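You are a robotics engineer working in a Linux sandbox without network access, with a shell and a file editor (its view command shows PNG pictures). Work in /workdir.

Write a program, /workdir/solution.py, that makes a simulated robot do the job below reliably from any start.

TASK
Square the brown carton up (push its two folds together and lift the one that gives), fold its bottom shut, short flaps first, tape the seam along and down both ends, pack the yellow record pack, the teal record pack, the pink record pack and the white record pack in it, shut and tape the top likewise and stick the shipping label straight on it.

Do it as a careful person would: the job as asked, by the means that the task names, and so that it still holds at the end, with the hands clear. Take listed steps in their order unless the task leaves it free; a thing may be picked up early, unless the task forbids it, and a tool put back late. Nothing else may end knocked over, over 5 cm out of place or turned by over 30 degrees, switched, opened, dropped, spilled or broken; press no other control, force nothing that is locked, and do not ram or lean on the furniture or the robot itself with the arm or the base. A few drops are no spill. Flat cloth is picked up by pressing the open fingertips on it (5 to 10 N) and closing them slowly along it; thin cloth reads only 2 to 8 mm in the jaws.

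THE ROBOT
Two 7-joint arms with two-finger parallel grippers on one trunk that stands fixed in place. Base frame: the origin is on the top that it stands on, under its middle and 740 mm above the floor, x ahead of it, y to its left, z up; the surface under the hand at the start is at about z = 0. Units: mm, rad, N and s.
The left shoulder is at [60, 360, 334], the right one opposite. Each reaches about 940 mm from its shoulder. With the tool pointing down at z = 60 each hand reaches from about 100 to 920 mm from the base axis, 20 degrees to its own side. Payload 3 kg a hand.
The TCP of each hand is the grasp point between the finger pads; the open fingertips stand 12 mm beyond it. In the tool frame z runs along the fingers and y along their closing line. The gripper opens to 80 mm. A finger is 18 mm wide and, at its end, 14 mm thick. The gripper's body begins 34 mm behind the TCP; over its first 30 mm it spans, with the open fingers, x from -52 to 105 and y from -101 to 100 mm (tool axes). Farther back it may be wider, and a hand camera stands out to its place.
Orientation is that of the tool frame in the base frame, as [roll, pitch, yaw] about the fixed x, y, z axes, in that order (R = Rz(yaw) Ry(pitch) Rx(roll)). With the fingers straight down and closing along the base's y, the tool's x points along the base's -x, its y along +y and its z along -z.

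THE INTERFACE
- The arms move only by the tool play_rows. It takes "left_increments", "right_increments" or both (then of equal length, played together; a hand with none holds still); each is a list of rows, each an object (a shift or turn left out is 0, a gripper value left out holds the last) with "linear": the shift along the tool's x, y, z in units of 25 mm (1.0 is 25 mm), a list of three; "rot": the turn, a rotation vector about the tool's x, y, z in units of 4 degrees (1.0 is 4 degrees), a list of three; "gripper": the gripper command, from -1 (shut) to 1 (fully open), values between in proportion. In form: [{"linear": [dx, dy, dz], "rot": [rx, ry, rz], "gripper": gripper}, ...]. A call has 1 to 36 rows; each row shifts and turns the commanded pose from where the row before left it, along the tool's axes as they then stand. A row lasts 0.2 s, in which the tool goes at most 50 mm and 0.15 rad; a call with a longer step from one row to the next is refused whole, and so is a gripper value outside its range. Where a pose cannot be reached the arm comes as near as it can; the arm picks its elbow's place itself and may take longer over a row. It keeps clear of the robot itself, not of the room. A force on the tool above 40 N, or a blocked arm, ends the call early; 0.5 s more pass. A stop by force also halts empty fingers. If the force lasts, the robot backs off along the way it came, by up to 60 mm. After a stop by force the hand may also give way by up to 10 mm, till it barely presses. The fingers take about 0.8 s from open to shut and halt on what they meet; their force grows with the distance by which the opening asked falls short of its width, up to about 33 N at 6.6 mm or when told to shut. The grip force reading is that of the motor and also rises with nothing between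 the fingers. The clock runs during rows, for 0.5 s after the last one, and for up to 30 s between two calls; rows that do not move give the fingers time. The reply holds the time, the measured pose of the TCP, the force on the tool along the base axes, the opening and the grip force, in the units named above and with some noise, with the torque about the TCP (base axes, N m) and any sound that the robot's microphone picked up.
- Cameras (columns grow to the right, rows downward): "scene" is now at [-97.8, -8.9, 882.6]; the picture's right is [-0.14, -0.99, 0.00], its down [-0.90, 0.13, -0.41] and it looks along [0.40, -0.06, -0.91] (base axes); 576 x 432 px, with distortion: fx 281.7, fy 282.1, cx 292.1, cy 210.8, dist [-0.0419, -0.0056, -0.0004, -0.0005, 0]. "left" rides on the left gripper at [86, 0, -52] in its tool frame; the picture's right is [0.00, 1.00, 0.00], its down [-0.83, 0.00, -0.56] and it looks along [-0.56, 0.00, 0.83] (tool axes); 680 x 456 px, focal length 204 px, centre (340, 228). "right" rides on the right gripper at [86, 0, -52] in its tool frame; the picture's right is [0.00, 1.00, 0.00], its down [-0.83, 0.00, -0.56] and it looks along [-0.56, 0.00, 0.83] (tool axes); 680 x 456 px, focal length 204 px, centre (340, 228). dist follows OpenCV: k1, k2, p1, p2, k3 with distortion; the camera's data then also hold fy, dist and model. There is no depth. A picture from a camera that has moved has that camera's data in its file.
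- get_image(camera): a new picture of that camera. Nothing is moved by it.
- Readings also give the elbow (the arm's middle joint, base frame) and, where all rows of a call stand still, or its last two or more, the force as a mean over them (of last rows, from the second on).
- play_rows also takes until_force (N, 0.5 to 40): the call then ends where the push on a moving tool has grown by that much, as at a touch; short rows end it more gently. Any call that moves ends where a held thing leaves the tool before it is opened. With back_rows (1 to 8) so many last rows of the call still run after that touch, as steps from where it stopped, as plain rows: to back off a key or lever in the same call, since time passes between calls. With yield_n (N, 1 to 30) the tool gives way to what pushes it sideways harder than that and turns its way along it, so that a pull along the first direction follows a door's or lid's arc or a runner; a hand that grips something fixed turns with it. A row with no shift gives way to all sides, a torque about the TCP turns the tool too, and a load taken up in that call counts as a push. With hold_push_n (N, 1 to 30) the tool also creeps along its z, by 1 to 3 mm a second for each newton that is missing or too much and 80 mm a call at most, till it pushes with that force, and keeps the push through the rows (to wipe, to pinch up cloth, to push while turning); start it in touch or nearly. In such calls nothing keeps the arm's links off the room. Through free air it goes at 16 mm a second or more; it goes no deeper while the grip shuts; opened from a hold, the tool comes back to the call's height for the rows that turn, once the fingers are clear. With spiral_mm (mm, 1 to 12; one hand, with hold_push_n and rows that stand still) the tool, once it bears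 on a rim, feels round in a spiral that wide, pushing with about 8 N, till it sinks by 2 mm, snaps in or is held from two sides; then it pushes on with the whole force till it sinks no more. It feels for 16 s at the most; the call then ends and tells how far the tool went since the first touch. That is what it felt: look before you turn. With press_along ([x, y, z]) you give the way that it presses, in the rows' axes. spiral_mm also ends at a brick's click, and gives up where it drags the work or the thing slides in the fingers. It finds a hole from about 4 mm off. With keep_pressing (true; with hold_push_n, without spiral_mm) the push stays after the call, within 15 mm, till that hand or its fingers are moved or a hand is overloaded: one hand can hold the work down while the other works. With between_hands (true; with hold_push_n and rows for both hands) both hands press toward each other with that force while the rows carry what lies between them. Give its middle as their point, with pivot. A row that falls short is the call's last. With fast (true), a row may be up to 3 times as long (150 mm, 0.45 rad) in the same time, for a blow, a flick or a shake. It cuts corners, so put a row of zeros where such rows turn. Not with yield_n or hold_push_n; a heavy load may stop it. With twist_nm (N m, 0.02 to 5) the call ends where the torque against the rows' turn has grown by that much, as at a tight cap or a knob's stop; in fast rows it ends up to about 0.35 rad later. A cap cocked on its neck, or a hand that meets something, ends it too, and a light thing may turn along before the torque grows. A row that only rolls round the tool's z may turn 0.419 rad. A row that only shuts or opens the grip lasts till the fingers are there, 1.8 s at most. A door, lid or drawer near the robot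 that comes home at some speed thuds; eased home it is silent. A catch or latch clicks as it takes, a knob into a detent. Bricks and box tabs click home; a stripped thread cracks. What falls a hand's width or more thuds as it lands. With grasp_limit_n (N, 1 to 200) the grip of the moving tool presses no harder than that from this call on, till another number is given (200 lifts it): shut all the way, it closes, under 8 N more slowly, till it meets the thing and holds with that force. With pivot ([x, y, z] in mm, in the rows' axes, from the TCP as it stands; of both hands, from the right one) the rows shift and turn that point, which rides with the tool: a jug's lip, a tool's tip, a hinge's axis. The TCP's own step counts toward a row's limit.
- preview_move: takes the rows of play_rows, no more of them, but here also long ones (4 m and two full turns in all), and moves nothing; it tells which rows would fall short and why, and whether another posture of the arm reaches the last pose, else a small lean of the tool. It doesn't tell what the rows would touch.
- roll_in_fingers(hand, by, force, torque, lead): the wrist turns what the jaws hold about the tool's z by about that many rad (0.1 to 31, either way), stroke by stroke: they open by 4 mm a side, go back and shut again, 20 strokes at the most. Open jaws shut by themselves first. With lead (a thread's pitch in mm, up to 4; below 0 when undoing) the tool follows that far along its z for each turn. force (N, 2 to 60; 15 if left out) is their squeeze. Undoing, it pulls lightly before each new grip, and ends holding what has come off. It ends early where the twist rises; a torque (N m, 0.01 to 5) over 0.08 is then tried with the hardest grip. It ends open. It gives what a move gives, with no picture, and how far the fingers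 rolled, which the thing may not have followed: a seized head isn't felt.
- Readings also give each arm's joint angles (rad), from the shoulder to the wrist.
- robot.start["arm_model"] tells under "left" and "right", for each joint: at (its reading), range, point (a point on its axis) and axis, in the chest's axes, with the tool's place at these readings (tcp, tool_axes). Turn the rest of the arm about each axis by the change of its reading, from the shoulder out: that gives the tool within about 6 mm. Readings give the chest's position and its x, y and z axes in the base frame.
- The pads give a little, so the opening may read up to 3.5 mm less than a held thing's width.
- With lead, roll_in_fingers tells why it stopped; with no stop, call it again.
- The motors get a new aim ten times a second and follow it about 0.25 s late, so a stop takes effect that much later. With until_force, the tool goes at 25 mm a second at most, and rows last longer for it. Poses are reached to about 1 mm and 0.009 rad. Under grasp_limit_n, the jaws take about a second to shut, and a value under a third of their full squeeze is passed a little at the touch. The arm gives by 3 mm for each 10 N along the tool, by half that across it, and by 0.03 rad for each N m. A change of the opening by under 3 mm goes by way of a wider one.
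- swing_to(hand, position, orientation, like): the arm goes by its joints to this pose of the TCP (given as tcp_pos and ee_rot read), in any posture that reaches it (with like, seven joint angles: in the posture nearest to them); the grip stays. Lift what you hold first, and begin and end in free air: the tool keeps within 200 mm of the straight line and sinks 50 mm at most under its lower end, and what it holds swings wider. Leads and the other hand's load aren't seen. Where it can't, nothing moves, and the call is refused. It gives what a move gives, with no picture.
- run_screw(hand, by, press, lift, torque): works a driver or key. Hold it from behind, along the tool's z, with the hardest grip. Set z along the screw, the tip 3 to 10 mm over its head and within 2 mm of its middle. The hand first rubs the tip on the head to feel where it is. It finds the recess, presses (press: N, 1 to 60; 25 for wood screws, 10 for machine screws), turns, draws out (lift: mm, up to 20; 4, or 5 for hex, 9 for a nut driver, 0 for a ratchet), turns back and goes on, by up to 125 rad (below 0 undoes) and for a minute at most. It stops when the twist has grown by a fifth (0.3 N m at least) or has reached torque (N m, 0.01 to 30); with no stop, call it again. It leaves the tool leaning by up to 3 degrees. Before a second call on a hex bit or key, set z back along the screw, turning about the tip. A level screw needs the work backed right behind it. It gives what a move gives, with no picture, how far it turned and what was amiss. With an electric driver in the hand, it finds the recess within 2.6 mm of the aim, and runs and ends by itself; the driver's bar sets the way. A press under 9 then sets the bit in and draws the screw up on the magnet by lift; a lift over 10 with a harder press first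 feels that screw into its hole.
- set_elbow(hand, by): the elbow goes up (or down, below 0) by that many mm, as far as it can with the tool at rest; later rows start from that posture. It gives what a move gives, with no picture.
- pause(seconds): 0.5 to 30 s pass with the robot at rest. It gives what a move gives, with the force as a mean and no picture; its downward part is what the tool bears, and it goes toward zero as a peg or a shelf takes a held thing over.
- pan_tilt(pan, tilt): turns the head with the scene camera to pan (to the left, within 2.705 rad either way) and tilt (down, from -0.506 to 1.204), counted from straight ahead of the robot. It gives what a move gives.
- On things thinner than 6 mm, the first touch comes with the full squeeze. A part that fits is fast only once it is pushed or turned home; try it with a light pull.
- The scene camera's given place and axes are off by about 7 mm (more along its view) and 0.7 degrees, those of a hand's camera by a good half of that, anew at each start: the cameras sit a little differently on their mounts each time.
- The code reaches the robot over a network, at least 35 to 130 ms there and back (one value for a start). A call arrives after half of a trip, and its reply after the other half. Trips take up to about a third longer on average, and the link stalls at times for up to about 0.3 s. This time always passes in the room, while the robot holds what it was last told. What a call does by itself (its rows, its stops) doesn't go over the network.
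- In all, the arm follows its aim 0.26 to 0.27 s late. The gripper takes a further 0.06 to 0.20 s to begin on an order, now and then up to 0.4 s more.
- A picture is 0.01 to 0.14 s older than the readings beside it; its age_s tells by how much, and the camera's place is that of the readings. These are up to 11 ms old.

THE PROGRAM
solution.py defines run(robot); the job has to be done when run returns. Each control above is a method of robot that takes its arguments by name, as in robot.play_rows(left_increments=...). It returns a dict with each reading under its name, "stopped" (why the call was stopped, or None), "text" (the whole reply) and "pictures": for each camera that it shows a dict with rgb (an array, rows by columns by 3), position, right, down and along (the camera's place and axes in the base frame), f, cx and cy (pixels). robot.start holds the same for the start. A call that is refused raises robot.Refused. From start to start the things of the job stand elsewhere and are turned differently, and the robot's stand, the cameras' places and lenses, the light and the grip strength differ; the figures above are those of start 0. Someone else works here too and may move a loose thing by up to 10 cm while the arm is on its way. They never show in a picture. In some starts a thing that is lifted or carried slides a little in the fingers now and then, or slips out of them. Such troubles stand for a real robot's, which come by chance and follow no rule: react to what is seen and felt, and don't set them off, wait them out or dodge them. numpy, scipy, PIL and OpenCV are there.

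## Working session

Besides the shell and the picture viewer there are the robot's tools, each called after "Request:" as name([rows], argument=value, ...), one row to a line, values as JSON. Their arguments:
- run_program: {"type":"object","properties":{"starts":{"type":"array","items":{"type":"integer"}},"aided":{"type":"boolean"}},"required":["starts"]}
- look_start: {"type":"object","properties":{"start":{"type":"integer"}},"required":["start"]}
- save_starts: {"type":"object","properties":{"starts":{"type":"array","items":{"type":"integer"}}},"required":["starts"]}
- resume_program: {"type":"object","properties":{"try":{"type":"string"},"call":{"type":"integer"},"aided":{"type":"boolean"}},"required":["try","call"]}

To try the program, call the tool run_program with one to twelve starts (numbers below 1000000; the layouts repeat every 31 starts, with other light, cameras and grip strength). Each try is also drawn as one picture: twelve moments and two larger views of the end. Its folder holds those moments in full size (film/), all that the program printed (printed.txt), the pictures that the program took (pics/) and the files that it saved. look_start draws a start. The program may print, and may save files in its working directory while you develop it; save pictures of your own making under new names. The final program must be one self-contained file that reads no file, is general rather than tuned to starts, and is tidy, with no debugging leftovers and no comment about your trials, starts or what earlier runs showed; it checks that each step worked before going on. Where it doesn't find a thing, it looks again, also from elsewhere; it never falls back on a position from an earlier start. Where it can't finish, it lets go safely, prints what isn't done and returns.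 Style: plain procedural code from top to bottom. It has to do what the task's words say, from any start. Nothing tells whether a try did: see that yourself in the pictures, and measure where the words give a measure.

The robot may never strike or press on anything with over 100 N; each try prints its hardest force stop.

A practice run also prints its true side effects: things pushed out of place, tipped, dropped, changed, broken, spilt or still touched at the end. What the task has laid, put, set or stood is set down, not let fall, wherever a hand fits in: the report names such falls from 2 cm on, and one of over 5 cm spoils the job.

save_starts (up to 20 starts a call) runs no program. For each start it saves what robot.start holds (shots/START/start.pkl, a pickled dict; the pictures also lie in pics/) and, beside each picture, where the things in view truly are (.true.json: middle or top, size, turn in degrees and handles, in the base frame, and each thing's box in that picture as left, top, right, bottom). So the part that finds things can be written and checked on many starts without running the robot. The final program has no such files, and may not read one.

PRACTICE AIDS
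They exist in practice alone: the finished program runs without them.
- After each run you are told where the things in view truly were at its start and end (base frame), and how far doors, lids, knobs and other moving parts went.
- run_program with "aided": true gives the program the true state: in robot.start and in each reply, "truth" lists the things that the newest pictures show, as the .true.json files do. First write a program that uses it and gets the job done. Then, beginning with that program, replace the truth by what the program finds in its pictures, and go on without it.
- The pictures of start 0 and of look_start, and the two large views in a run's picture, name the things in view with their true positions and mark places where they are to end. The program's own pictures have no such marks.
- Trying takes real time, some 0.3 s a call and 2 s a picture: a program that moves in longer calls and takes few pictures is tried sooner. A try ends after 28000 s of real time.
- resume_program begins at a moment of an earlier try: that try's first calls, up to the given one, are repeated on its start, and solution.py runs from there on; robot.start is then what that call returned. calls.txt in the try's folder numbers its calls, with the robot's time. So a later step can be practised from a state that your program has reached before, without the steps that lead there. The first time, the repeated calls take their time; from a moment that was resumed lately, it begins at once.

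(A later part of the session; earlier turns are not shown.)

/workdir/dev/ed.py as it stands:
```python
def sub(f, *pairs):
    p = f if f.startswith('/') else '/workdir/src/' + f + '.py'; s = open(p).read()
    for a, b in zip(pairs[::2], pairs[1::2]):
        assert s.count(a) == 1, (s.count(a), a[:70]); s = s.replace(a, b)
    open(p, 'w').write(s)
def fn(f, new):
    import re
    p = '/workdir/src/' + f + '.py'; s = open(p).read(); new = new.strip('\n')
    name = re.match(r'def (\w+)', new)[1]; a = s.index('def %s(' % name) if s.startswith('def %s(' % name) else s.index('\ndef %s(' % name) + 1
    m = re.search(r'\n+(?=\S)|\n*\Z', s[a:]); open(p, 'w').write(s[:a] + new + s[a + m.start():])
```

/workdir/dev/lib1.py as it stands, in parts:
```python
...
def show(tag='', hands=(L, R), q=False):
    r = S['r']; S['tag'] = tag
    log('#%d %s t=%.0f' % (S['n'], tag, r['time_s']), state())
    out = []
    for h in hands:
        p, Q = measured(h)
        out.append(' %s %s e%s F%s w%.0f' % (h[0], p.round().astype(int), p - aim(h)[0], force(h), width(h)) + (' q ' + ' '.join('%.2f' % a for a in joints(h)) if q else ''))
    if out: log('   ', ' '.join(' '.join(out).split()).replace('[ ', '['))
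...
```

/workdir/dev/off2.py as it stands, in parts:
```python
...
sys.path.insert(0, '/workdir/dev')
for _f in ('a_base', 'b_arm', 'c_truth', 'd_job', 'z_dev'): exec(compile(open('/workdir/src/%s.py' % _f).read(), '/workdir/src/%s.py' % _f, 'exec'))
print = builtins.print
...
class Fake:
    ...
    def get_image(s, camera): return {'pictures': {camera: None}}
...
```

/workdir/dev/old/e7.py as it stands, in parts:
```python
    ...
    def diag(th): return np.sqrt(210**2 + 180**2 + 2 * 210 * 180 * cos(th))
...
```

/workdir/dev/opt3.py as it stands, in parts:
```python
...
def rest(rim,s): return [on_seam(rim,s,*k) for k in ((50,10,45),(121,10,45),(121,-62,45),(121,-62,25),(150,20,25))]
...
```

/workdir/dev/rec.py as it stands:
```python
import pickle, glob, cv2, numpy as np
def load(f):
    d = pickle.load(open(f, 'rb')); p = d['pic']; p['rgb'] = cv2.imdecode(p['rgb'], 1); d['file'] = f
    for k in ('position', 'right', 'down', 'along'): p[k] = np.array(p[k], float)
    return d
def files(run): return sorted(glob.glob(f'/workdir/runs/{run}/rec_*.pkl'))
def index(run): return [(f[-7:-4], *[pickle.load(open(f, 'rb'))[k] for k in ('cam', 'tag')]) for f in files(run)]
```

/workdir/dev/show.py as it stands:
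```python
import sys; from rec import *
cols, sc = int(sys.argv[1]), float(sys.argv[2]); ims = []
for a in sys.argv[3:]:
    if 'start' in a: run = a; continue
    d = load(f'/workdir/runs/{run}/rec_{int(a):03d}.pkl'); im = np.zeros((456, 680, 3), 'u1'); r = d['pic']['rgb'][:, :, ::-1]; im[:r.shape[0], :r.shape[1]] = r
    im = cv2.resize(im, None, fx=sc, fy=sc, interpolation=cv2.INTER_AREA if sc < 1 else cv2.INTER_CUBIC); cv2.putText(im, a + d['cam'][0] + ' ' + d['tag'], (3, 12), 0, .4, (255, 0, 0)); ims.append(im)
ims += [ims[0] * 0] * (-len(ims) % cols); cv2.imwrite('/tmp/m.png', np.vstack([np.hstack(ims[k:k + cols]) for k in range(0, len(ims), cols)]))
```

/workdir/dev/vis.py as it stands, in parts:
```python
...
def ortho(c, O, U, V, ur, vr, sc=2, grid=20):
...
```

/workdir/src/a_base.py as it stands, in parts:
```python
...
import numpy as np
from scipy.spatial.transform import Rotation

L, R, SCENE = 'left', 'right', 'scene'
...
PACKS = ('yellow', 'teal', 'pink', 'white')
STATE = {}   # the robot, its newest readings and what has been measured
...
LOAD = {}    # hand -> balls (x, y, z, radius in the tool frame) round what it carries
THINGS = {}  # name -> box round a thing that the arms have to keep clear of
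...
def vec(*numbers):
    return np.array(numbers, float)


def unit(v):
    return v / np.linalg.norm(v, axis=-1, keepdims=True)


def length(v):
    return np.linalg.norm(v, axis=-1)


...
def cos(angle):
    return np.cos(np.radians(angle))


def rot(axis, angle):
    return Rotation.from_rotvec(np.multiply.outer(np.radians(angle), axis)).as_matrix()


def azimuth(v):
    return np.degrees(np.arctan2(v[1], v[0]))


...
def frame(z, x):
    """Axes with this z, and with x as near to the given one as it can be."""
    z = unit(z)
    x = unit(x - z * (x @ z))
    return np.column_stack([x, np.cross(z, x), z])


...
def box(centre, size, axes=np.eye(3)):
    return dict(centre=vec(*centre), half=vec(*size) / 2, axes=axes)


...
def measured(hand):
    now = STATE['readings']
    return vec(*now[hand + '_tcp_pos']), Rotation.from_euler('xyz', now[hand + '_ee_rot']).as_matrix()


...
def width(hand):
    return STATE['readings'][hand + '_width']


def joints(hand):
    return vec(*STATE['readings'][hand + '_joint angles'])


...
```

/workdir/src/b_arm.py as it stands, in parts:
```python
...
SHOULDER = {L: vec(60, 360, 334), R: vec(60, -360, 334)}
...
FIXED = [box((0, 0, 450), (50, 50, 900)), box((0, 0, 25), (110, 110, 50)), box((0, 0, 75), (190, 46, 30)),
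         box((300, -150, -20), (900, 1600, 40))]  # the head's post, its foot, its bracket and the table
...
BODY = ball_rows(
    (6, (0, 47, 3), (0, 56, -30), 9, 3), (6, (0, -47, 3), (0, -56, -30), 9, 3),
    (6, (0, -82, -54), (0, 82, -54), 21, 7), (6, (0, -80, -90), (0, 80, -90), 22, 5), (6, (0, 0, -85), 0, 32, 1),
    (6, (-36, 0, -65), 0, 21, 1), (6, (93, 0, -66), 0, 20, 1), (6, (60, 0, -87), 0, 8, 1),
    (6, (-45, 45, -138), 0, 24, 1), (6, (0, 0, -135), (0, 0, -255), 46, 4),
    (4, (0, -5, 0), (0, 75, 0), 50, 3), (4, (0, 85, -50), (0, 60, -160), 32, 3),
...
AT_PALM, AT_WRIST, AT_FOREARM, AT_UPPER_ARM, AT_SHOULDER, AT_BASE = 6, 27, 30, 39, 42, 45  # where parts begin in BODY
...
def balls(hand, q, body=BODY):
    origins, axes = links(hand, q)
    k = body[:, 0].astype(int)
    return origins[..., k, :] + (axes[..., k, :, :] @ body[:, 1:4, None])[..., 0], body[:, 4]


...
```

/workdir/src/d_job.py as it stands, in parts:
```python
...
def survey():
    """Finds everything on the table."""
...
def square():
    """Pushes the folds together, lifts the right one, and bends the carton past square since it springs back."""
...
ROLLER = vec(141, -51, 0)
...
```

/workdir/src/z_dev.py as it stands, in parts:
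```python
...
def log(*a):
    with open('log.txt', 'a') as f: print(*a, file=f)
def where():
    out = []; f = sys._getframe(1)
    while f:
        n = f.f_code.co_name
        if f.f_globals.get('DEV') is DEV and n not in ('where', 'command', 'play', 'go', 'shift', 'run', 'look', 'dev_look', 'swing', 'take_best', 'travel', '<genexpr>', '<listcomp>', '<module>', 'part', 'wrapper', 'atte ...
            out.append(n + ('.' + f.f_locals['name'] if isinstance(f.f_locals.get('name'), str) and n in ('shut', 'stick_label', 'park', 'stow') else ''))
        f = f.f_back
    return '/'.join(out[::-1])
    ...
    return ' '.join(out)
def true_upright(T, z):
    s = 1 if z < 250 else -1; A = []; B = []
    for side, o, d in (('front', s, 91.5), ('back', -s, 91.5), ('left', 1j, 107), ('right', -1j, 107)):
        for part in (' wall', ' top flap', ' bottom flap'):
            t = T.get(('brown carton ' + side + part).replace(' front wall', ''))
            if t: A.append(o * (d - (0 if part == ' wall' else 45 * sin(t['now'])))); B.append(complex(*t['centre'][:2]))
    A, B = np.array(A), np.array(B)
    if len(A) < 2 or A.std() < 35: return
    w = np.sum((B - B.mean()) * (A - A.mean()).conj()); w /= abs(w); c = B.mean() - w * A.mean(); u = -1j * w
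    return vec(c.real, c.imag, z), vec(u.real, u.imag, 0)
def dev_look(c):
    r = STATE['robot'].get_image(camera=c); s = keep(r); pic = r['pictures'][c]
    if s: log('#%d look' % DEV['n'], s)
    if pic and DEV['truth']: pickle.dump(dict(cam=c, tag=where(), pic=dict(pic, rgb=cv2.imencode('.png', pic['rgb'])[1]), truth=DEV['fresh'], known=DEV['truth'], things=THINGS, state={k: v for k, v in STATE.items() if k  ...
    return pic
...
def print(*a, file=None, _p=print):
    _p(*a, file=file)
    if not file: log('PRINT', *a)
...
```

View /tmp/m.png

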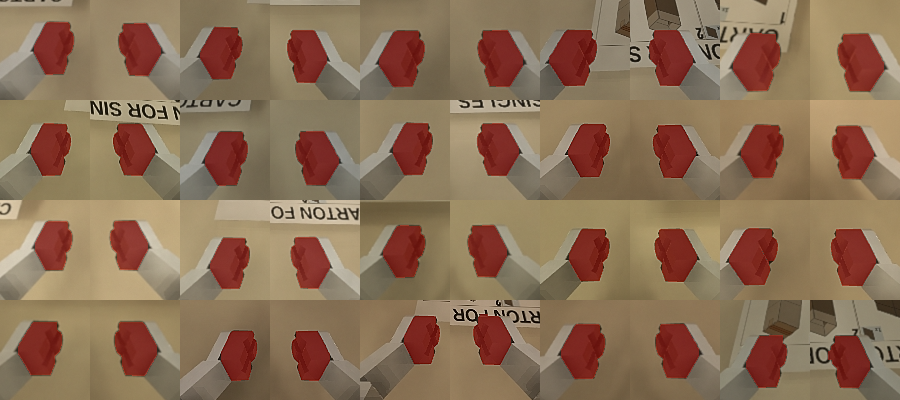

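```bash
cd /workdir/dev
cat > ../src/c_see.py <<'E'
# ---------------------------------------------------------------- pictures
# A colour is (brightness, red against green, green against blue) in logarithms, counted from the table's colour.

CAMERAS = (L, R, SCENE)
BLURS = (0.6, 1.2, 2.4, 4.8, 9.6)
COLOURS = dict(table=(0.1, 0, 0), card=(-0.4, 0.1, 0.08), yellow=(-0.1, 0.07, 0.65), teal=(-0.4, -0.7, -0.25),
               pink=(0, 0.27, -0.29), white=(0.25, -0.1, -0.19), black=(-0.9, -0.12, -0.27), slate=(-0.9, -0.3, -0.4),
               red=(-0.4, 0.75, -0.2), orange=(-0.3, 0.27, 0.48))
MOUNTS = dict(error=np.zeros(18),  # for each camera, the shift and the turn (rad) by which its data are off
              spread=np.diag(np.repeat(vec(3, 0.006, 3, 0.006, 7, 0.011), 3) ** 2))


def colours(rgb):
    red, green, blue = np.moveaxis(np.log(rgb + np.float32(8)), -1, 0)
    return np.stack([(red + green + blue) / 3, red - green, green - blue], -1)


def columns(view):
    return 6 * CAMERAS.index(view['camera']) + np.arange(6)


def mount(view, errors):
    """Sets the camera's place and axes, allowing for the errors of its mount."""
    given, error = np.column_stack([view['right'], view['down'], view['along']]), errors[columns(view)]
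    view.update(eye=view['position'] + given @ error[:3], axes=given @ Rotation.from_rotvec(error[3:]).as_matrix())


def bulge(view, squared):
    k1, k2 = view.get('dist', (0, 0))[:2]
    return 1 + (k1 + k2 * np.minimum(squared, 3)) * np.minimum(squared, 3)


def pixels(view, points):
    """Rows and columns in which the points show; those outside the picture come to lie on its border."""
    v = (points - view['eye']) @ view['axes']
    x, y = (v[..., k] / np.maximum(v[..., 2], 1e-3) for k in (0, 1))
    scale, (high, wide) = bulge(view, x * x + y * y), view['rgb'].shape[:2]
    return (np.clip(view['cy'] + view.get('fy', view['f']) * scale * y, 0, high - 1).astype(int),
            np.clip(view['cx'] + view['f'] * scale * x, 0, wide - 1).astype(int))


def rays(view, row, column):
    x, y = (column + 0.5 - view['cx']) / view['f'], (row + 0.5 - view['cy']) / view.get('fy', view['f'])
    scale = np.ones_like(x)
    for _ in range(4):
        scale = bulge(view, (x * x + y * y) / scale ** 2)
    return unit(np.stack([x, y, scale], -1)) @ view['axes'].T


def first_hit(eye, directions, blocks):
    """How far rays go before they meet one of the boxes."""
    nearest = np.full(directions.shape[:-1], np.inf)
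    for block in blocks:
        pace = 1 / (directions @ block['axes'] + 1e-9)
        middle, half = (block['centre'] - eye) @ block['axes'] * pace, block['half'] * np.abs(pace)
        enter, leave = (middle - half).max(-1), (middle + half).min(-1)
        nearest = np.where((enter < leave) & (enter > 0), np.minimum(nearest, enter), nearest)
    return nearest


def shown(view, points, blur=0):
    """The colours at the points, blurred over about so many mm."""
    level = np.searchsorted(BLURS[:-1], 0.7 * blur * view['f'] / length(points - view['eye']))
    return view['colours'][(level, *pixels(view, points))] - STATE[view['camera'], 'table colour']


def in_sight(view, points):
    row, column = pixels(view, points)
    return view['free'][row // 4, column // 4] > length(points - view['eye']) - 10


def prepared(camera, picture):
    """A picture with its colours, and with how far each ray goes before the robot hides the rest."""
    view = dict(picture, camera=camera)
    mount(view, MOUNTS['error'])
    view['colours'] = np.array([colours(cv2.GaussianBlur(np.float32(view['rgb']), None, blur)) for blur in BLURS])
    view['rays'] = rays(view, *np.mgrid[1.5:view['rgb'].shape[0]:4, 1.5:view['rgb'].shape[1]:4])
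    free = first_hit(view['eye'], view['rays'], FIXED[:3] + [box(SHOULDER[hand] * (1, 1, 0) + vec(-40, 0, 25),
                                                                 (240, 200, 50)) for hand in (L, R)])
    for hand in (L, R):
        body = BODY.copy()
        body[:AT_PALM, 2] -= np.sign(body[:AT_PALM, 2]) * (40 - width(hand) / 2)
        for centre, radius in zip(*balls(hand, joints(hand), body)):
            ahead = view['rays'] @ (centre - view['eye'])
            hit = (ahead > 0) & (length(centre - view['eye']) ** 2 - ahead ** 2 < (radius + 6) ** 2)
            free[hit] = np.minimum(free[hit], ahead[hit] - radius)
    view['free'] = view['past robot'] = np.pad(free[1:-1, 1:-1], 1)
    if (camera, 'table colour') not in STATE:
        table = np.array([(x, y, 0) for x in range(0, 600, 15) for y in range(-750, 400, 15)])
        STATE[camera, 'table colour'] = np.median(view['colours'][1][pixels(view, table[in_sight(view, table)])], 0)
    return view


def look(*cameras):
    return [prepared(camera, STATE['robot'].get_image(camera=camera)['pictures'][camera]) for camera in cameras]


def likeness(seen, colour):
    leeway = vec(0.8, 0.07, 0.08) + vec(0, 0.3, 0.3) * np.abs(colour)
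    return 1 / (1 + (((seen - colour) / leeway) ** 2).sum(-1) ** 2 / 2)


def contrast(a, b):
    return length((a - b) / vec(0.3, 0.06, 0.08))


def mount_rows(view, points, normals):
    """How the places at which the points are seen move along the normals with the errors of the mounts."""
    result = np.zeros((len(points), 18))
    result[:, columns(view)] = np.hstack([normals @ view['axes'], np.cross(points - view['eye'], normals) @ view['axes']])
    return result


def see_fingers(view):
    """Measures how a hand camera sits, from where it shows the dark pads of the open fingers."""
    p, axes = measured(view['camera'])
    for side in (1, -1):
        pad = p + axes @ vec(0, side * 45.4, 2.5)
        row, column = pixels(view, pad)
        seen = view['colours'][1, row - 50:row + 50, column - 45:column + 45]
        own = np.median(seen[42:58, 37:53], (0, 1))
        dark = cv2.morphologyEx(np.uint8((seen - own) @ vec(1, 1, 1) < 0.7), cv2.MORPH_OPEN, np.ones((9, 9)))
        _, patches, _, centres = cv2.connectedComponentsWithStats(dark)
        ray = rays(view, *centres[patches[50, 45], ::-1] + (row - 50, column - 45))
        normals = frame(ray, axes[:, 1]).T[:2]
        slopes, spread = mount_rows(view, np.array([pad, pad]), normals), MOUNTS['spread']
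        gain = spread @ slopes.T @ np.linalg.inv(slopes @ spread @ slopes.T + 0.2 * np.eye(2))
        MOUNTS.update(error=MOUNTS['error'] + gain @ normals @ (pad - view['eye']), spread=spread - gain @ slopes @ spread)
        mount(view, MOUNTS['error'])


# ---------------------------------------------------------------- fitting shapes to pictures
# A shape is a list of parts (edges, box or None).  An edge is a point, its direction, the normals of the face
# in front of it and of the face behind it, and the colour of the face in front.

def solid(colour, centre, size, axes=np.eye(3), spacing=12):
    edges, sides = [], np.vstack([np.eye(3), -np.eye(3)])
    for front, back in ((front, back) for front in sides for back in sides if front @ back == 0):
        along = np.cross(back, front)
        count = round(abs(along @ size) / spacing)
        points = centre + (front + back + np.linspace(-1, 1, 2 * count + 1)[1::2, None] * along) * size / 2 @ axes.T
        edges.append(np.stack(np.broadcast_arrays(points, axes @ along, axes @ front, axes @ back, COLOURS[colour]), 1))
    return np.vstack(edges), box(centre, size, axes)


def disc(colour, centre, normal, radius, count):
    out = rot(normal, np.arange(count) * 360 / count) @ frame(normal, vec(1, 2, 3))[:, 0]
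    return np.stack(np.broadcast_arrays(centre + radius * out, np.cross(out, normal), normal, 0, COLOURS[colour]), 1), None


def placed(edges, pose):
    result = np.broadcast_to(edges, pose[0].shape[:-1] + edges.shape).copy()
    result[..., :4, :] = edges[:, :4] @ pose[1].swapaxes(-1, -2)[..., None, :, :]
    result[..., 0, :] += pose[0][..., None, :]
    return result


def outline(view, edges):
    """Which of the edges are in sight and on an outline, and for these the way outward as the camera sees it."""
    v = edges[..., 0, :] - view['eye']
    chosen = ((v * edges[..., 2, :]).sum(-1) < 0) & ((v * edges[..., 3, :]).sum(-1) >= 0)
    chosen[chosen] = in_sight(view, edges[chosen][:, 0])
    return chosen, unit(np.cross(edges[chosen][:, 1], v[chosen]))


def response(inside, outside, colour):
    """From 0 to 1, how much two colours side by side look like the edge of a face of that colour."""
    step = contrast(inside, outside) ** 2
    return likeness(inside, colour) * step / (1 + step)


def rough_scores(edges, poses, views, leeway):
    """For each pose, how well the pictures show the edges within about leeway mm."""
    edges, scores = placed(edges, poses), np.zeros(len(poses[0]))
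    for view in views:
        chosen, out = outline(view, edges)
        points, colour = edges[chosen][:, 0], edges[chosen][:, 4]
        inside, outside = (shown(view, points + side * leeway * out, leeway / 3) for side in (-1, 1))
        scores += np.bincount(np.nonzero(chosen)[0], response(inside, outside, colour) - 0.2, len(scores))
    return scores


def matches(view, edges, blocks, reach):
    """The edges that should show, the ways outward, how far out each does show, and how clearly."""
    chosen, out = outline(view, edges)
    v = edges[chosen, 0] - view['eye']
    behind = first_hit(view['eye'], unit(v + 3 * out), blocks) - length(v)
    clear = behind > np.where(edges[chosen, 3].any(1), 15, -15)
    chosen, out, v = np.flatnonzero(chosen)[clear], out[clear], v[clear]
    pitch = np.maximum(reach / 8, 0.6 * length(v) / view['f'])[:, None]
    across = edges[chosen, :1] + (np.arange(-13.5, 14) * pitch)[..., None] * out[:, None]
    seen = shown(view, across, 0.7 * pitch)
    inside = sum(share * seen[:, 4 - k:23 - k] for k, share in enumerate((0.25, 0.25, 0.2, 0.2, 0.1)))
    outside = sum(share * seen[:, 5 + k:24 + k] for k, share in enumerate((0.25, 0.25, 0.2, 0.2, 0.1)))
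    step = contrast(inside, outside)
    clarity = response(inside, outside, edges[chosen, 4:])[:, 1:-1]
    clarity *= (step[:, 1:-1] >= step[:, :-2]) & (step[:, 1:-1] >= step[:, 2:]) & in_sight(view, across[:, 5:22])
    clarity /= 1 + (np.arange(-8, 9) / 8) ** 2
    return chosen, out, (clarity.argmax(1) - 8) * pitch[:, 0], clarity.max(1), pitch[:, 0]


def fit(shape, posed, values, spreads, views, leeway):
    """Adjusts the values (two shifts, a turn and the shape's own) and the mounts till the edges lie where they show."""
    def edges_at(values):
        return placed(np.vstack([edges for edges, _ in shape(*values[3:])]), posed(values[:3]))

    count = len(values)
    start = now = np.hstack([values, MOUNTS['error']])
    known = np.linalg.inv(block_diag(np.diag(np.square(spreads)), MOUNTS['spread']))
    for reach in leeway * vec(1.8, 1.2, 0.8, 0.5, 0.4):
        pose, edges = posed(now[:3]), edges_at(now[:count])
        blocks = [moved_box(block, pose) for _, block in shape(*now[3:count]) if block]
        changes = np.stack([edges_at(now[:count] + step)[:, 0] - edges[:, 0] for step in np.eye(count)], -1)
        found = []
        for view in views:
            mount(view, now[count:])
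            chosen, out, *rest = matches(view, edges, blocks, reach)
            found.append((np.hstack([(out[:, None] @ changes[chosen])[:, 0], -mount_rows(view, edges[chosen, 0], out)]), *rest))
        slopes, offsets, clarity, pitch = map(np.concatenate, zip(*found))
        change = 0 * now
        for tolerance in (5, 3, 2, 1.5):
            agreed = clarity / (1 + ((offsets - slopes @ change) / pitch / tolerance) ** 4)
            weighted = slopes.T * agreed / (3 + 6 * pitch ** 2)
            spread = np.linalg.inv(known + weighted @ slopes)
            change = spread @ (weighted @ offsets + known @ (start - now))
        now = now + change
    return dict(pose=posed(now[:3]), values=now[:count], own=now[3:count], score=np.sum(agreed - 0.2),
                share=agreed.sum() / (len(agreed) + 5), doubt=np.sqrt(np.diag(spread)[:count]),
                mounts=dict(error=now[count:], spread=spread[count:, count:]))


def moved_box(block, pose):
    return dict(centre=pose[0] + pose[1] @ block['centre'], half=block['half'], axes=pose[1] @ block['axes'])


def locate(name, shape, views, pose, reach=(120, 120, 36), leeway=12, own=(), normal=Z):
    """Finds a shape that has shifted and turned in a plane, within reach of the pose.

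    own holds (value, spread) for each of the shape's arguments.
    """
    def posed(values):
        return pose[0] + values[..., :2] @ frame(normal, X + Y / 1000).T[:2], rot(normal, values[..., 2]) @ pose[1]

    for view in views:
        mount(view, MOUNTS['error'])
        others = [block for thing, block in THINGS.items() if thing != name]
        view['free'] = np.minimum(view['past robot'], first_hit(view['eye'], view['rays'], others))
    expected, spreads = np.reshape(own, (-1, 2)).T
    edges = np.random.default_rng(0).permutation(np.vstack([edges for edges, _ in shape(*expected)]))
    pitch = vec(1, 1, 60 / length(np.cross(edges[:, 0], normal @ pose[1])).max()) * 1.2 * leeway
    grid = np.stack(np.meshgrid(*(np.arange(-k, k + 1) for k in np.round(reach / pitch))), -1).reshape(-1, 3)
    for effort in (6e5, 2e5, 1e5):
        parts = np.array_split(grid, len(grid) // 3000 + 1)
        few = edges[:max(30, int(effort / len(grid)))]
        scores = np.hstack([rough_scores(few, posed(part * pitch), views, leeway) for part in parts])
        grid = grid[np.argsort(-scores)[:len(grid) // 10 + 100]]
    tried = [0 * Z]
    for candidate in grid:
        if len(tried) < 4 and np.abs(candidate - tried).max(1).min() > (len(tried) > 1):
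            tried.append(candidate)
    fits = [fit(shape, posed, np.hstack([candidate * pitch, expected]), (*(2 * pitch), *spreads), views, leeway)
            for candidate in tried]
    best = max(fits, key=lambda result: result['score'])
    return best


E
cat > ev.py <<'E'
import sys, pickle, json, time, types, glob, os
import rec
src = lambda *n: '\n'.join(open('/workdir/src/%s.py' % k).read() for k in n)
open('/tmp/evsrc%d.py' % os.getpid(), 'w').write(src('a_base', 'b_arm', 'c_see', 'd_job'))
exec(compile(src('a_base', 'b_arm', 'c_see', 'd_job'), '/tmp/evsrc%d.py' % os.getpid(), 'exec'))
z = open('/workdir/src/z_dev.py').read(); exec(z[z.index('def true_upright'):z.index('def dev_look')])
np.set_printoptions(precision=1, suppress=True, linewidth=200)
M0 = dict(MOUNTS)
def begin(s):
    d = pickle.load(open(f'/workdir/shots/{s}/start.pkl', 'rb')); STATE.clear(); THINGS.clear(); LOAD.clear(); MOUNTS.update(M0)
    STATE.update(robot=types.SimpleNamespace(start=d), readings=d); T = {}
    for c in CAMERAS: T.update({t['name']: t for t in json.load(open(f'/workdir/shots/{s}/pics/000_{c}.true.json'))['things']})
    return d, T
def draw(view, parts, pose, im=None, reach=5):
    im = view['rgb'][:, :, ::-1].copy() if im is None else im
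    edges = placed(np.vstack([e for e, _ in parts]), pose); ch, out, off, cl, _ = matches(view, edges, [moved_box(b, pose) for _, b in parts if b], reach)
    for r, c, k in zip(*pixels(view, edges[ch, 0]), cl): cv2.circle(im, (int(c), int(r)), 1, (0, 255, 0) if k > .5 else (0, 255, 255) if k > .25 else (255, 0, 255), -1)
    return im
def masked(view):
    im = view['rgb'][:, :, ::-1].copy(); m = np.repeat(np.repeat(np.isfinite(view['past robot']), 4, 0), 4, 1); im[m] = im[m] * (1, .75, .6); return im
def sheet(ims, cols, sc=1, f='/tmp/m.png'):
    out = []
    for r in ims:
        im = np.zeros((456, 680, 3), 'u1'); im[:r.shape[0], :r.shape[1]] = r; out.append(cv2.resize(im[:400], None, fx=sc, fy=sc, interpolation=cv2.INTER_AREA))
    out += [out[0] * 0] * (-len(out) % cols); cv2.imwrite(f, np.vstack([np.hstack(out[k:k + cols]) for k in range(0, len(out), cols)]))
E
python3 - <<'E'
from ed import *
sub('a_base','from scipy.spatial','from scipy.linalg import block_diag\nfrom scipy.spatial')
E
cat > /tmp/t.py <<'E'
import sys; sys.path.insert(0,'/workdir/dev')
from ev import *
import vis
ims=[]; O=[]
for s in (3,8):
    d,T=begin(s); V=[prepared(c,d['pictures'][c]) for c in CAMERAS]
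    for v in V[:2]: see_fingers(v)
    print(MOUNTS['error']*np.tile([1,1,1,1000,1000,1000],3), [STATE[c,'table colour'].round(2).tolist() for c in CAMERAS])
ims=[masked(v) for v in V[1:]]
def rv(n):
    r=rec.load('/workdir/runs/064_start8/rec_%03d.pkl'%n); STATE['readings']=r['r']; v=prepared(r['cam'],r['pic']); c=dict(v,position=v['eye'],right=v['axes'][:,0],down=v['axes'][:,1],along=v['axes'][:,2],cx=v['cx']-.5,cy=v['cy']-.5); return r,v,c
for n in (4,103,135,149): ims.append(masked(rv(n)[1]))
sheet(ims,3,.75)
r,v,c=rv(12); t=r['known']['pink record pack']; Q=rot(Z,t['yaw']); O.append(vis.ortho(c,vec(*t['centre'])+16*Q@Y,Q@X,Z,(-100,100),(-100,100),2))
r,v,c=rv(172); t=r['known']['red tape gun']; Q=rot(Z,t['yaw']); O.append(vis.ortho(c,vec(*t['centre'][:2],55),Q@X,Q@Y,(-160,170),(-100,100),2))
r,v,c=rv(400); t=r['known']['shipping label']; Q=rot(Z,t['yaw']); O.append(vis.ortho(c,vec(*t['centre']),Q@X,Q@Y,(-80,80),(-90,110),2))
cv2.imwrite('/tmp/o.png',np.hstack(O))
E
OMP_NUM_THREADS=1 python3 /tmp/t.py; cp /tmp/m.png /tmp/m0.png; python3 show.py 4 .7 064_start8 172 182 202 394 400 402 419 420
```

```text
[-0.6 -1.1  1.8  0.7  0.2  1.2 -2.   2.   0.3 -0.7 -0.8  0.7  0.   0.   0.   0.   0.   0. ] [[4.610000133514404, 0.15000000596046448, 0.3100000023841858], [4.679999828338623, 0.18000000715255737, 0.3400000035762787], [4.760000228881836, 0.1899999976158142, 0.36000001430511475]]
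[-2.  -3.9 -6.7  0.3  0.2  2.6 -2.8  3.4 -7.2 -2.3 -1.2  0.6  0.   0.   0.   0.   0.   0. ] [[4.610000133514404, 0.20999999344348907, 0.33000001311302185], [4.619999885559082, 0.23999999463558197, 0.36000001430511475], [4.659999847412109, 0.20999999344348907, 0.36000001430511475]]
```

View /tmp/m0.png

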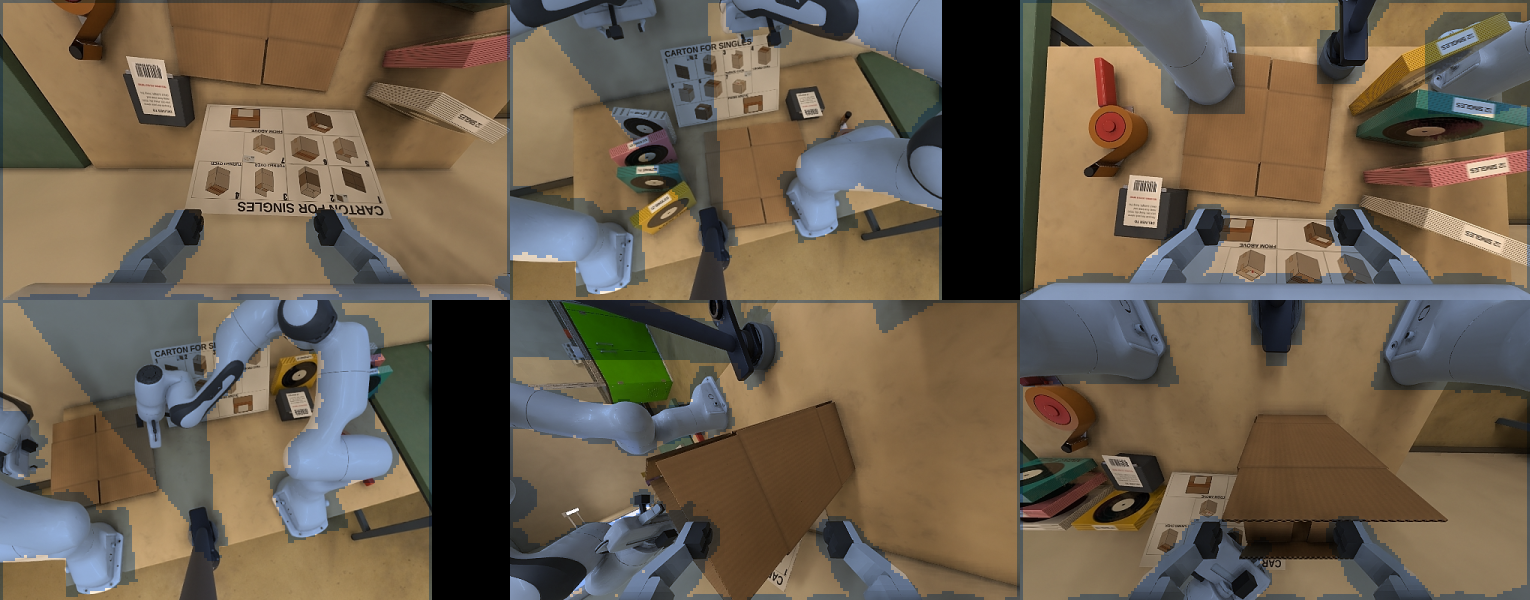

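View /tmp/o.png

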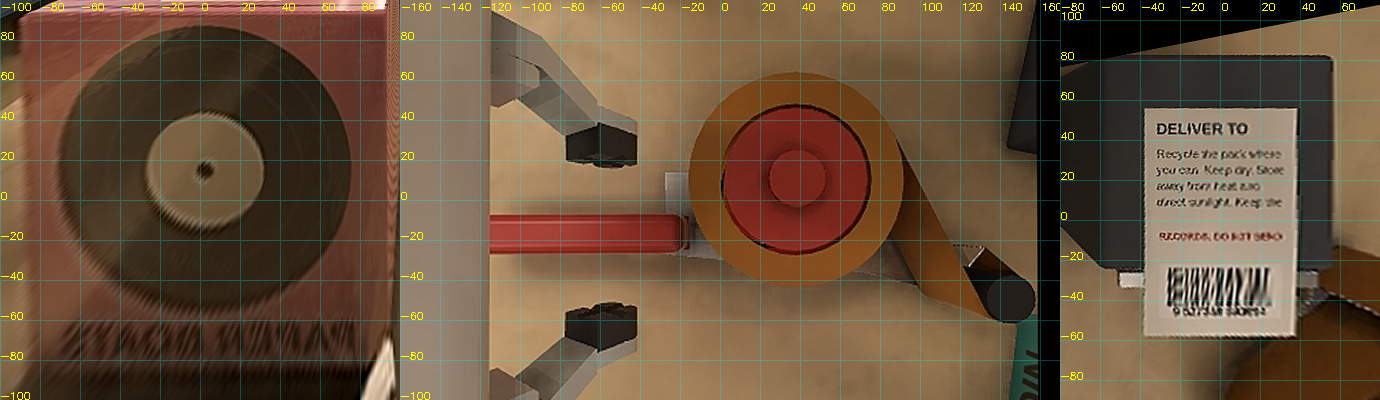

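View /tmp/m.png

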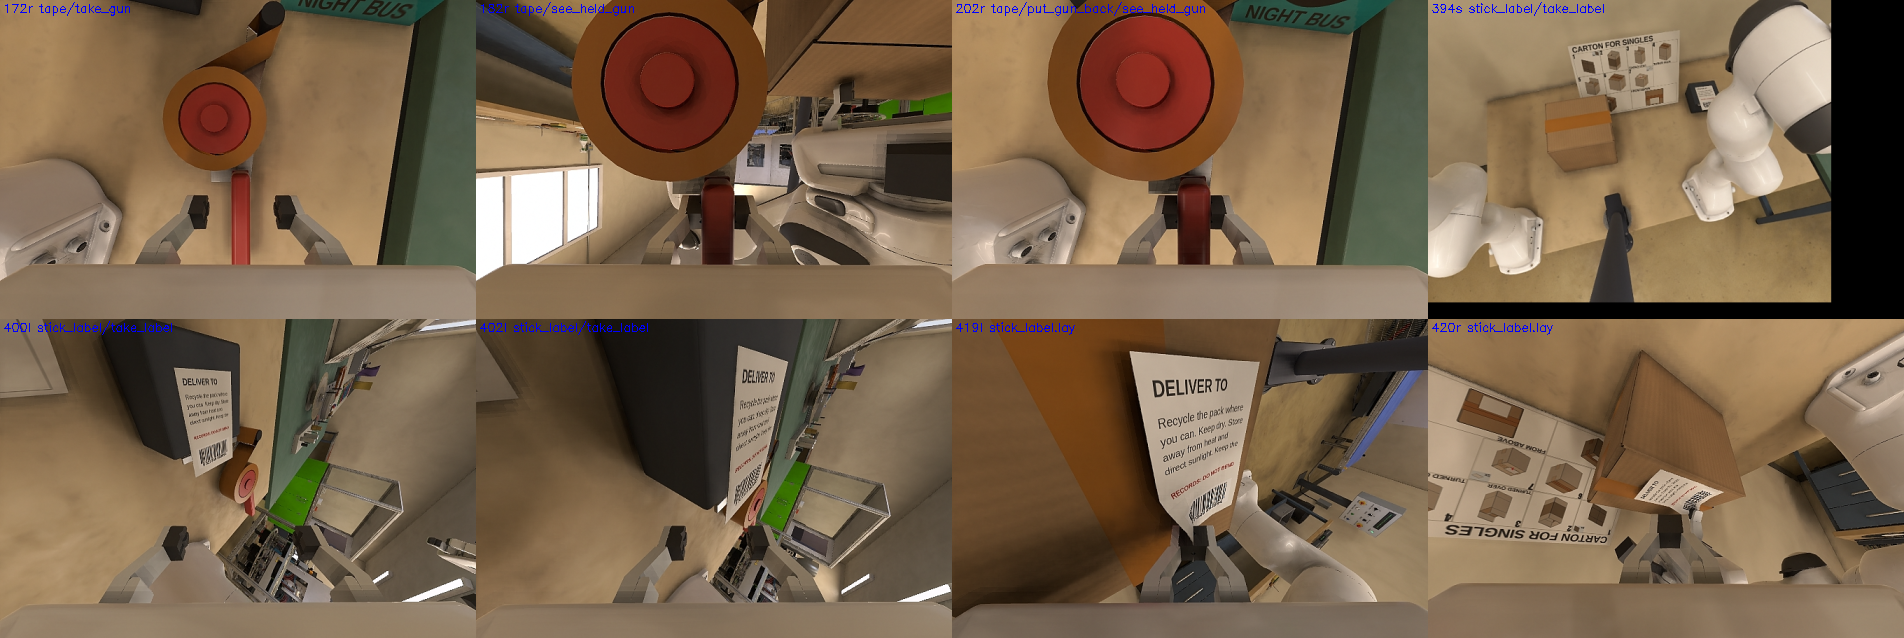

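```bash
cd /workdir/dev; cat /tmp/all0.txt | cut -c1-250; python3 - <<'E'
from ed import *
sub('a_base','import re\n','import re\nfrom functools import lru_cache\n')
sub('c_see',"np.diag(np.repeat(vec(3, 0.006, 3, 0.006, 7, 0.011), 3) ** 2))","np.diag(np.kron((0.55, 0.55, 1), (5, 5, 9, 0.009, 0.009, 0.009)) ** 2))",
"""    free = first_hit(view['eye'], view['rays'], FIXED[:3] + [box(SHOULDER[hand] * (1, 1, 0) + vec(-40, 0, 25),
                                                                 (240, 200, 50)) for hand in (L, R)])
    for hand in (L, R):
""","""    free = first_hit(view['eye'], view['rays'], FIXED[1:3])
    for hand in (L, R):
        foot = box(SHOULDER[hand] * Y + vec(-40, 0, 15), (220, 190, 30))
        palm = moved_box(box((0, 0, -70), (44, 206, 78)), measured(hand))
        free = np.minimum(free, first_hit(view['eye'], view['rays'], [foot, palm]))
""",
"""        pace = 1 / (directions @ block['axes'] + 1e-9)
        middle, half = (block['centre'] - eye) @ block['axes'] * pace, block['half'] * np.abs(pace)
""","""        inward = np.linalg.inv(block['axes']).T
        pace = 1 / (directions @ inward + 1e-9)
        middle, half = (block['centre'] - eye) @ inward * pace, block['half'] * np.abs(pace)
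""",
"v + 3 * out","v + 2 * out",
"""    for effort in (6e5, 2e5, 1e5):
        parts = np.array_split(grid, len(grid) // 3000 + 1)
        few = edges[:max(30, int(effort / len(grid)))]
""","""    for count in (40, 120, 400):
        few = edges[:max(count, 300000 // len(grid))]
        parts = np.array_split(grid, len(grid) * len(few) // 30000 + 1)
""")
fn('c_see','''
def solid(colour, centre, size, axes=np.eye(3)):
    return placed(box_edges(colour, size), (vec(*centre), axes)), box(centre, size, axes)


def sheet(colour, centre, size, axes=np.eye(3)):
    edges = box_edges(colour, (*size, 0))
    return placed(edges[edges[:, 2, 2] > 0] * vec(1, 1, 1, 0, 1)[:, None], (vec(*centre), axes)), None
''')
sub('c_see','def solid(','''@lru_cache(None)
def box_edges(colour, size):
    edges, sides = [], np.vstack([np.eye(3), -np.eye(3)])
    for front, back in ((front, back) for front in sides for back in sides if front @ back == 0):
        along = np.cross(back, front)
        shares = np.linspace(-1, 1, 2 * round(abs(along @ size) / (4 + max(size) / 25)) + 1)[1::2]
        edges += [((front + back + share * along) * size / 2, along, front, back, COLOURS[colour]) for share in shares]
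    return np.array(edges)


def solid(''')
fn('c_see','''
def disc(colour, centre, normal, radius, count):
    spokes = rot(normal, np.arange(count) * 360 / count) @ frame(normal, X)[:, 0]
    return np.array([(centre + radius * out, np.cross(out, normal), normal, 0 * Z, COLOURS[colour]) for out in spokes]), None
''')
open('/workdir/src/c_see.py','a').write('''# ---------------------------------------------------------------- the shapes of the things

def table_shape():
    return [sheet('table', (0, 0, 0), (700, 1300))]


def leaflet_shape():
    return [solid('white', (0, 0, 133), (420, 4, 320), rot(X, -35))]


def pack_shape(name):
    return [solid(name, (0, 0, 92), (184, 32, 184))] + [disc('black', 16 * out + 107 * Z, out, 72, 30) for out in (Y, -Y)]


def feeder_shape():
    """Its origin lies under the middle of the label, and its x points to the label's free end."""
    return [solid('slate', (-29, 0, 37), (108, 110, 74)), sheet('white', (0, 0, 75), (114, 76))]


def gun_shape():
    return [solid('red', (-88, -17, 0), (130, 20, 30)), disc('orange', (36, 9, 26), Z, 53.5, 40),
            disc('red', (36, 9, 26), Z, 37.5, 30), disc('black', ROLLER + 27 * Z, Z, 12, 12)]


def flat_shape():
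    return [solid('card', (0, 0, 6), (390, 384, 12))]


def lying_shape(skew):
    axes = np.column_stack([X, Y, rot(Y, skew) @ Z])
    return [solid('card', (0, 0, 93.5 * cos(skew)), (218, 384, 187), axes)]


def upright_shape(height, skew, short, near, far):
    """The carton with its upper flaps at these angles; the origin lies in the middle of its rim."""
    u, v = rot(Z, skew / 2) @ X, rot(Z, -skew / 2) @ Y
    parts = [solid('card', (0, 0, -height / 2), (218, 187, height - 2), np.column_stack([u, v, Z]))]
    for side, angle in ((1, far), (-1, near)):
        for hinge, along, wide, bend in ((side * 91.5 * v, side * u, 210, angle),
                                         (side * 107 * u - 4 * Z, -side * v, 174, short)):
            axes = frame(Z, along) @ rot(X, bend)
            parts.append(solid('card', hinge + 45 * axes[:, 2], (wide, 4, 90), axes))
    return parts


''')
E
ls ../runs | grep -E "^0(53|6[2-5])" | tr '\n' ' '; python3 -c "
import rec,pickle
print(rec.index('062_start12')); print(rec.index('065_start18'))
d=pickle.load(open('../runs/053_start1/survey.pkl','rb')); print([type(x) for x in d], len(d[0]), [ (p['position']) for p in (d[0].values() if isinstance(d[0],dict) else d[0])])"; cat tables.json | head -c 700
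cat > /tmp/t.py <<'E'
import sys; sys.path.insert(0,'/workdir/dev')
from ev import *
ims=[]
for run in sys.argv[1:]:
    d,T=begin(int(run.split('start')[1]))
    for c in (L,R): see_fingers(prepared(c,d['pictures'][c]))
    V=[prepared(c,d['pictures'][c]) for c in CAMERAS]; W=[]
    for f in rec.files(run)[:3]:
        r=rec.load(f); STATE['readings']=r['r']; W.append(prepared(r['cam'],r['pic'])); T.update(r['truth'])
    I=[v['rgb'][:,:,::-1].copy() for v in V+W]
    def do(name,shape,views,pose,reach,leeway,t=None):
        t0=time.time(); b=locate(name,shape,views,pose,reach,leeway); MOUNTS.update(b['mounts'])
        if shape()[0][1]: THINGS[name]=moved_box(shape()[0][1],b['pose'])
        print(name,b['pose'][0][:2],round(azimuth(b['pose'][1][:,0]),1),t and (T[t].get('centre',T[t].get('top'))[:2],T[t]['yaw']),'score %.0f share %.2f'%(b['score'],b['share']),b['doubt'],'%.1fs'%(time.time()-t0))
        for v,im in zip(V+W,I): mount(v,MOUNTS['error']); draw(v,shape(),b['pose'],im)
    mid=vec(280,-180,0)
    do('leaflet',leaflet_shape,V,(mid,rot(Z,-90)),(350,600,40),20,'leaflet')
    do('table',table_shape,V+W,(mid,np.eye(3)),(120,150,0),14)
    do('feeder',feeder_shape,W+V[1:2],(mid,rot(Z,180)),(330,620,60),14,'shipping label')
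    for n in PACKS: do(n,lambda: pack_shape(n),[W[0],W[2],V[0]],(mid,rot(Z,-90)),(330,620,90),13,n+' record pack')
    do('flat',flat_shape,W,(mid,rot(Z,-90)),(250,500,45),20,'brown carton inside')
    do('gun',gun_shape,W[:2],(mid+29*Z,np.eye(3)),(330,620,60),12,'red tape gun')
    print(MOUNTS['error']*np.tile([1,1,1,1000,1000,1000],3))
sheet(I,3,1)
E
OMP_NUM_THREADS=1 python3 /tmp/t.py 064_start4 064_start8
```

```text
6 t834 cpu44 | survey:r-wall=-11
7 t823 cpu37 stand_up/carry/hop_both:c1.08 | stand_up:r-leaflet=4
9 t834 cpu42 | tape:limr=-11
12 t804 cpu31 | park.yellow:load-leaflet=-10 stow.yellow:load-leaflet=-9
13 t842 cpu46 | survey:l-wall=-17 turn_over:r-feeder=6 splay:r-feeder=6
14 t832 cpu49 tape/put_gun_back/hop:c0.82 tape/take_gun/hop:c1.61 tape/put_gun_back/hop:c0.82 | tape:limr=4
16 t733 cpu32 stick_label/take_label/hop:cinf STOP 18 no posture of the arms reaches there |
18 t826 cpu48 tape/take_gun/hop:c0.93 tape/take_gun/hop:c0.86 | tape:r-gun=2
24 t823 cpu37 | turn_over:r-feeder=4 splay:r-feeder=4

real	8m56.245s
user	16m24.516s
sys	0m38.967s
053_start0 053_start1 053_start10 053_start11 053_start2 053_start3 053_start4 053_start5 053_start6 053_start7 053_start8 053_start9 062_start12 062_start13 062_start14 062_start15 062_start16 062_start17 062_start18 062_start19 063_start10 063_start15 063_start17 063_start19 063_start21 063_start25 063_start4 063_start6 064_start10 064_start14 064_start15 064_start17 064_start19 064_start25 064_start4 064_start8 065_start18 065_start19 065_start9 [('001', 'left', 'start'), ('002', 'right', 'start'), ('007', 'left', 'survey'), ('008', 'right', 'survey'), ('009', 'scene', 'survey'), ('012', 'right', 'middle'), ('014', 'right', 'pack')]
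[('004', 'right', 'survey'), ('006', 'right', 'survey'), ('007', 'scene', 'survey'), ('011', 'right', 'twice/take_gun'), ('015', 'left', ''), ('016', 'right', ''), ('017', 'scene', '')]
[<class 'dict'>, <class 'dict'>] 2 [array([ 329.5, -639.6,  400.2]), array([-99.8, -19.7, 883. ])]
{"0": [661, -824], "1": [642, -884], "2": [652, -822], "3": [643, -885], "4": [660, -858], "5": [646, -830], "6": [629, -826], "7": [599, -817], "8": [640, -801], "9": [636, -812], "10": [643, -839], "11": [639, -860], "12": [655, -832], "13": [634, -781], "14": [645, -826], "15": [650, -835], "16": [656, -834], "17": [659, -824], "18": [661, -854], "19": [650, -808], "20": [654, -840], "21": [653, -867], "22": [645, -883], "23": [645, -888], "24": [650, -857], "25": [645, -834]}leaflet [ 541.6 -243.2] -91.7 ([546.0, -234.0], -92.0) score 31 share 0.37 [1.8 1.8 0.4] 1.0sTraceback (most recent call last):
  File "/tmp/t.py", line 18, in <module>
    do('table',table_shape,V+W,(mid,np.eye(3)),(120,150,0),14)
    ~~^^^^^^^^^^^^^^^^^^^^^^^^^^^^^^^^^^^^^^^^^^^^^^^^^^^^^^^^
  File "/tmp/t.py", line 12, in do
    t0=time.time(); b=locate(name,shape,views,pose,reach,leeway); MOUNTS.update(b['mounts'])
                      ~~~~~~^^^^^^^^^^^^^^^^^^^^^^^^^^^^^^^^^^^^
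  File "/tmp/evsrc9386.py", line 835, in locate
    edges = np.random.default_rng(0).permutation(np.vstack([edges for edges, _ in shape(*expected)]))
                                                                                  ~~~~~^^^^^^^^^^^
  File "/tmp/evsrc9386.py", line 856, in table_shape
    return [sheet('table', (0, 0, 0), (700, 1300))]
            ~~~~~^^^^^^^^^^^^^^^^^^^^^^^^^^^^^^^^^
  File "/workdir/dev/ev.py", line 24, in sheet
    im = np.zeros((456, 680, 3), 'u1'); im[:r.shape[0], :r.shape[1]] = r; out.append(cv2.resize(im[:400], None, fx=sc, fy=sc, interpolation=cv2.INTER_AREA))
                                            ^^^^^^^
AttributeError: 'str' object has no attribute 'shape'
```

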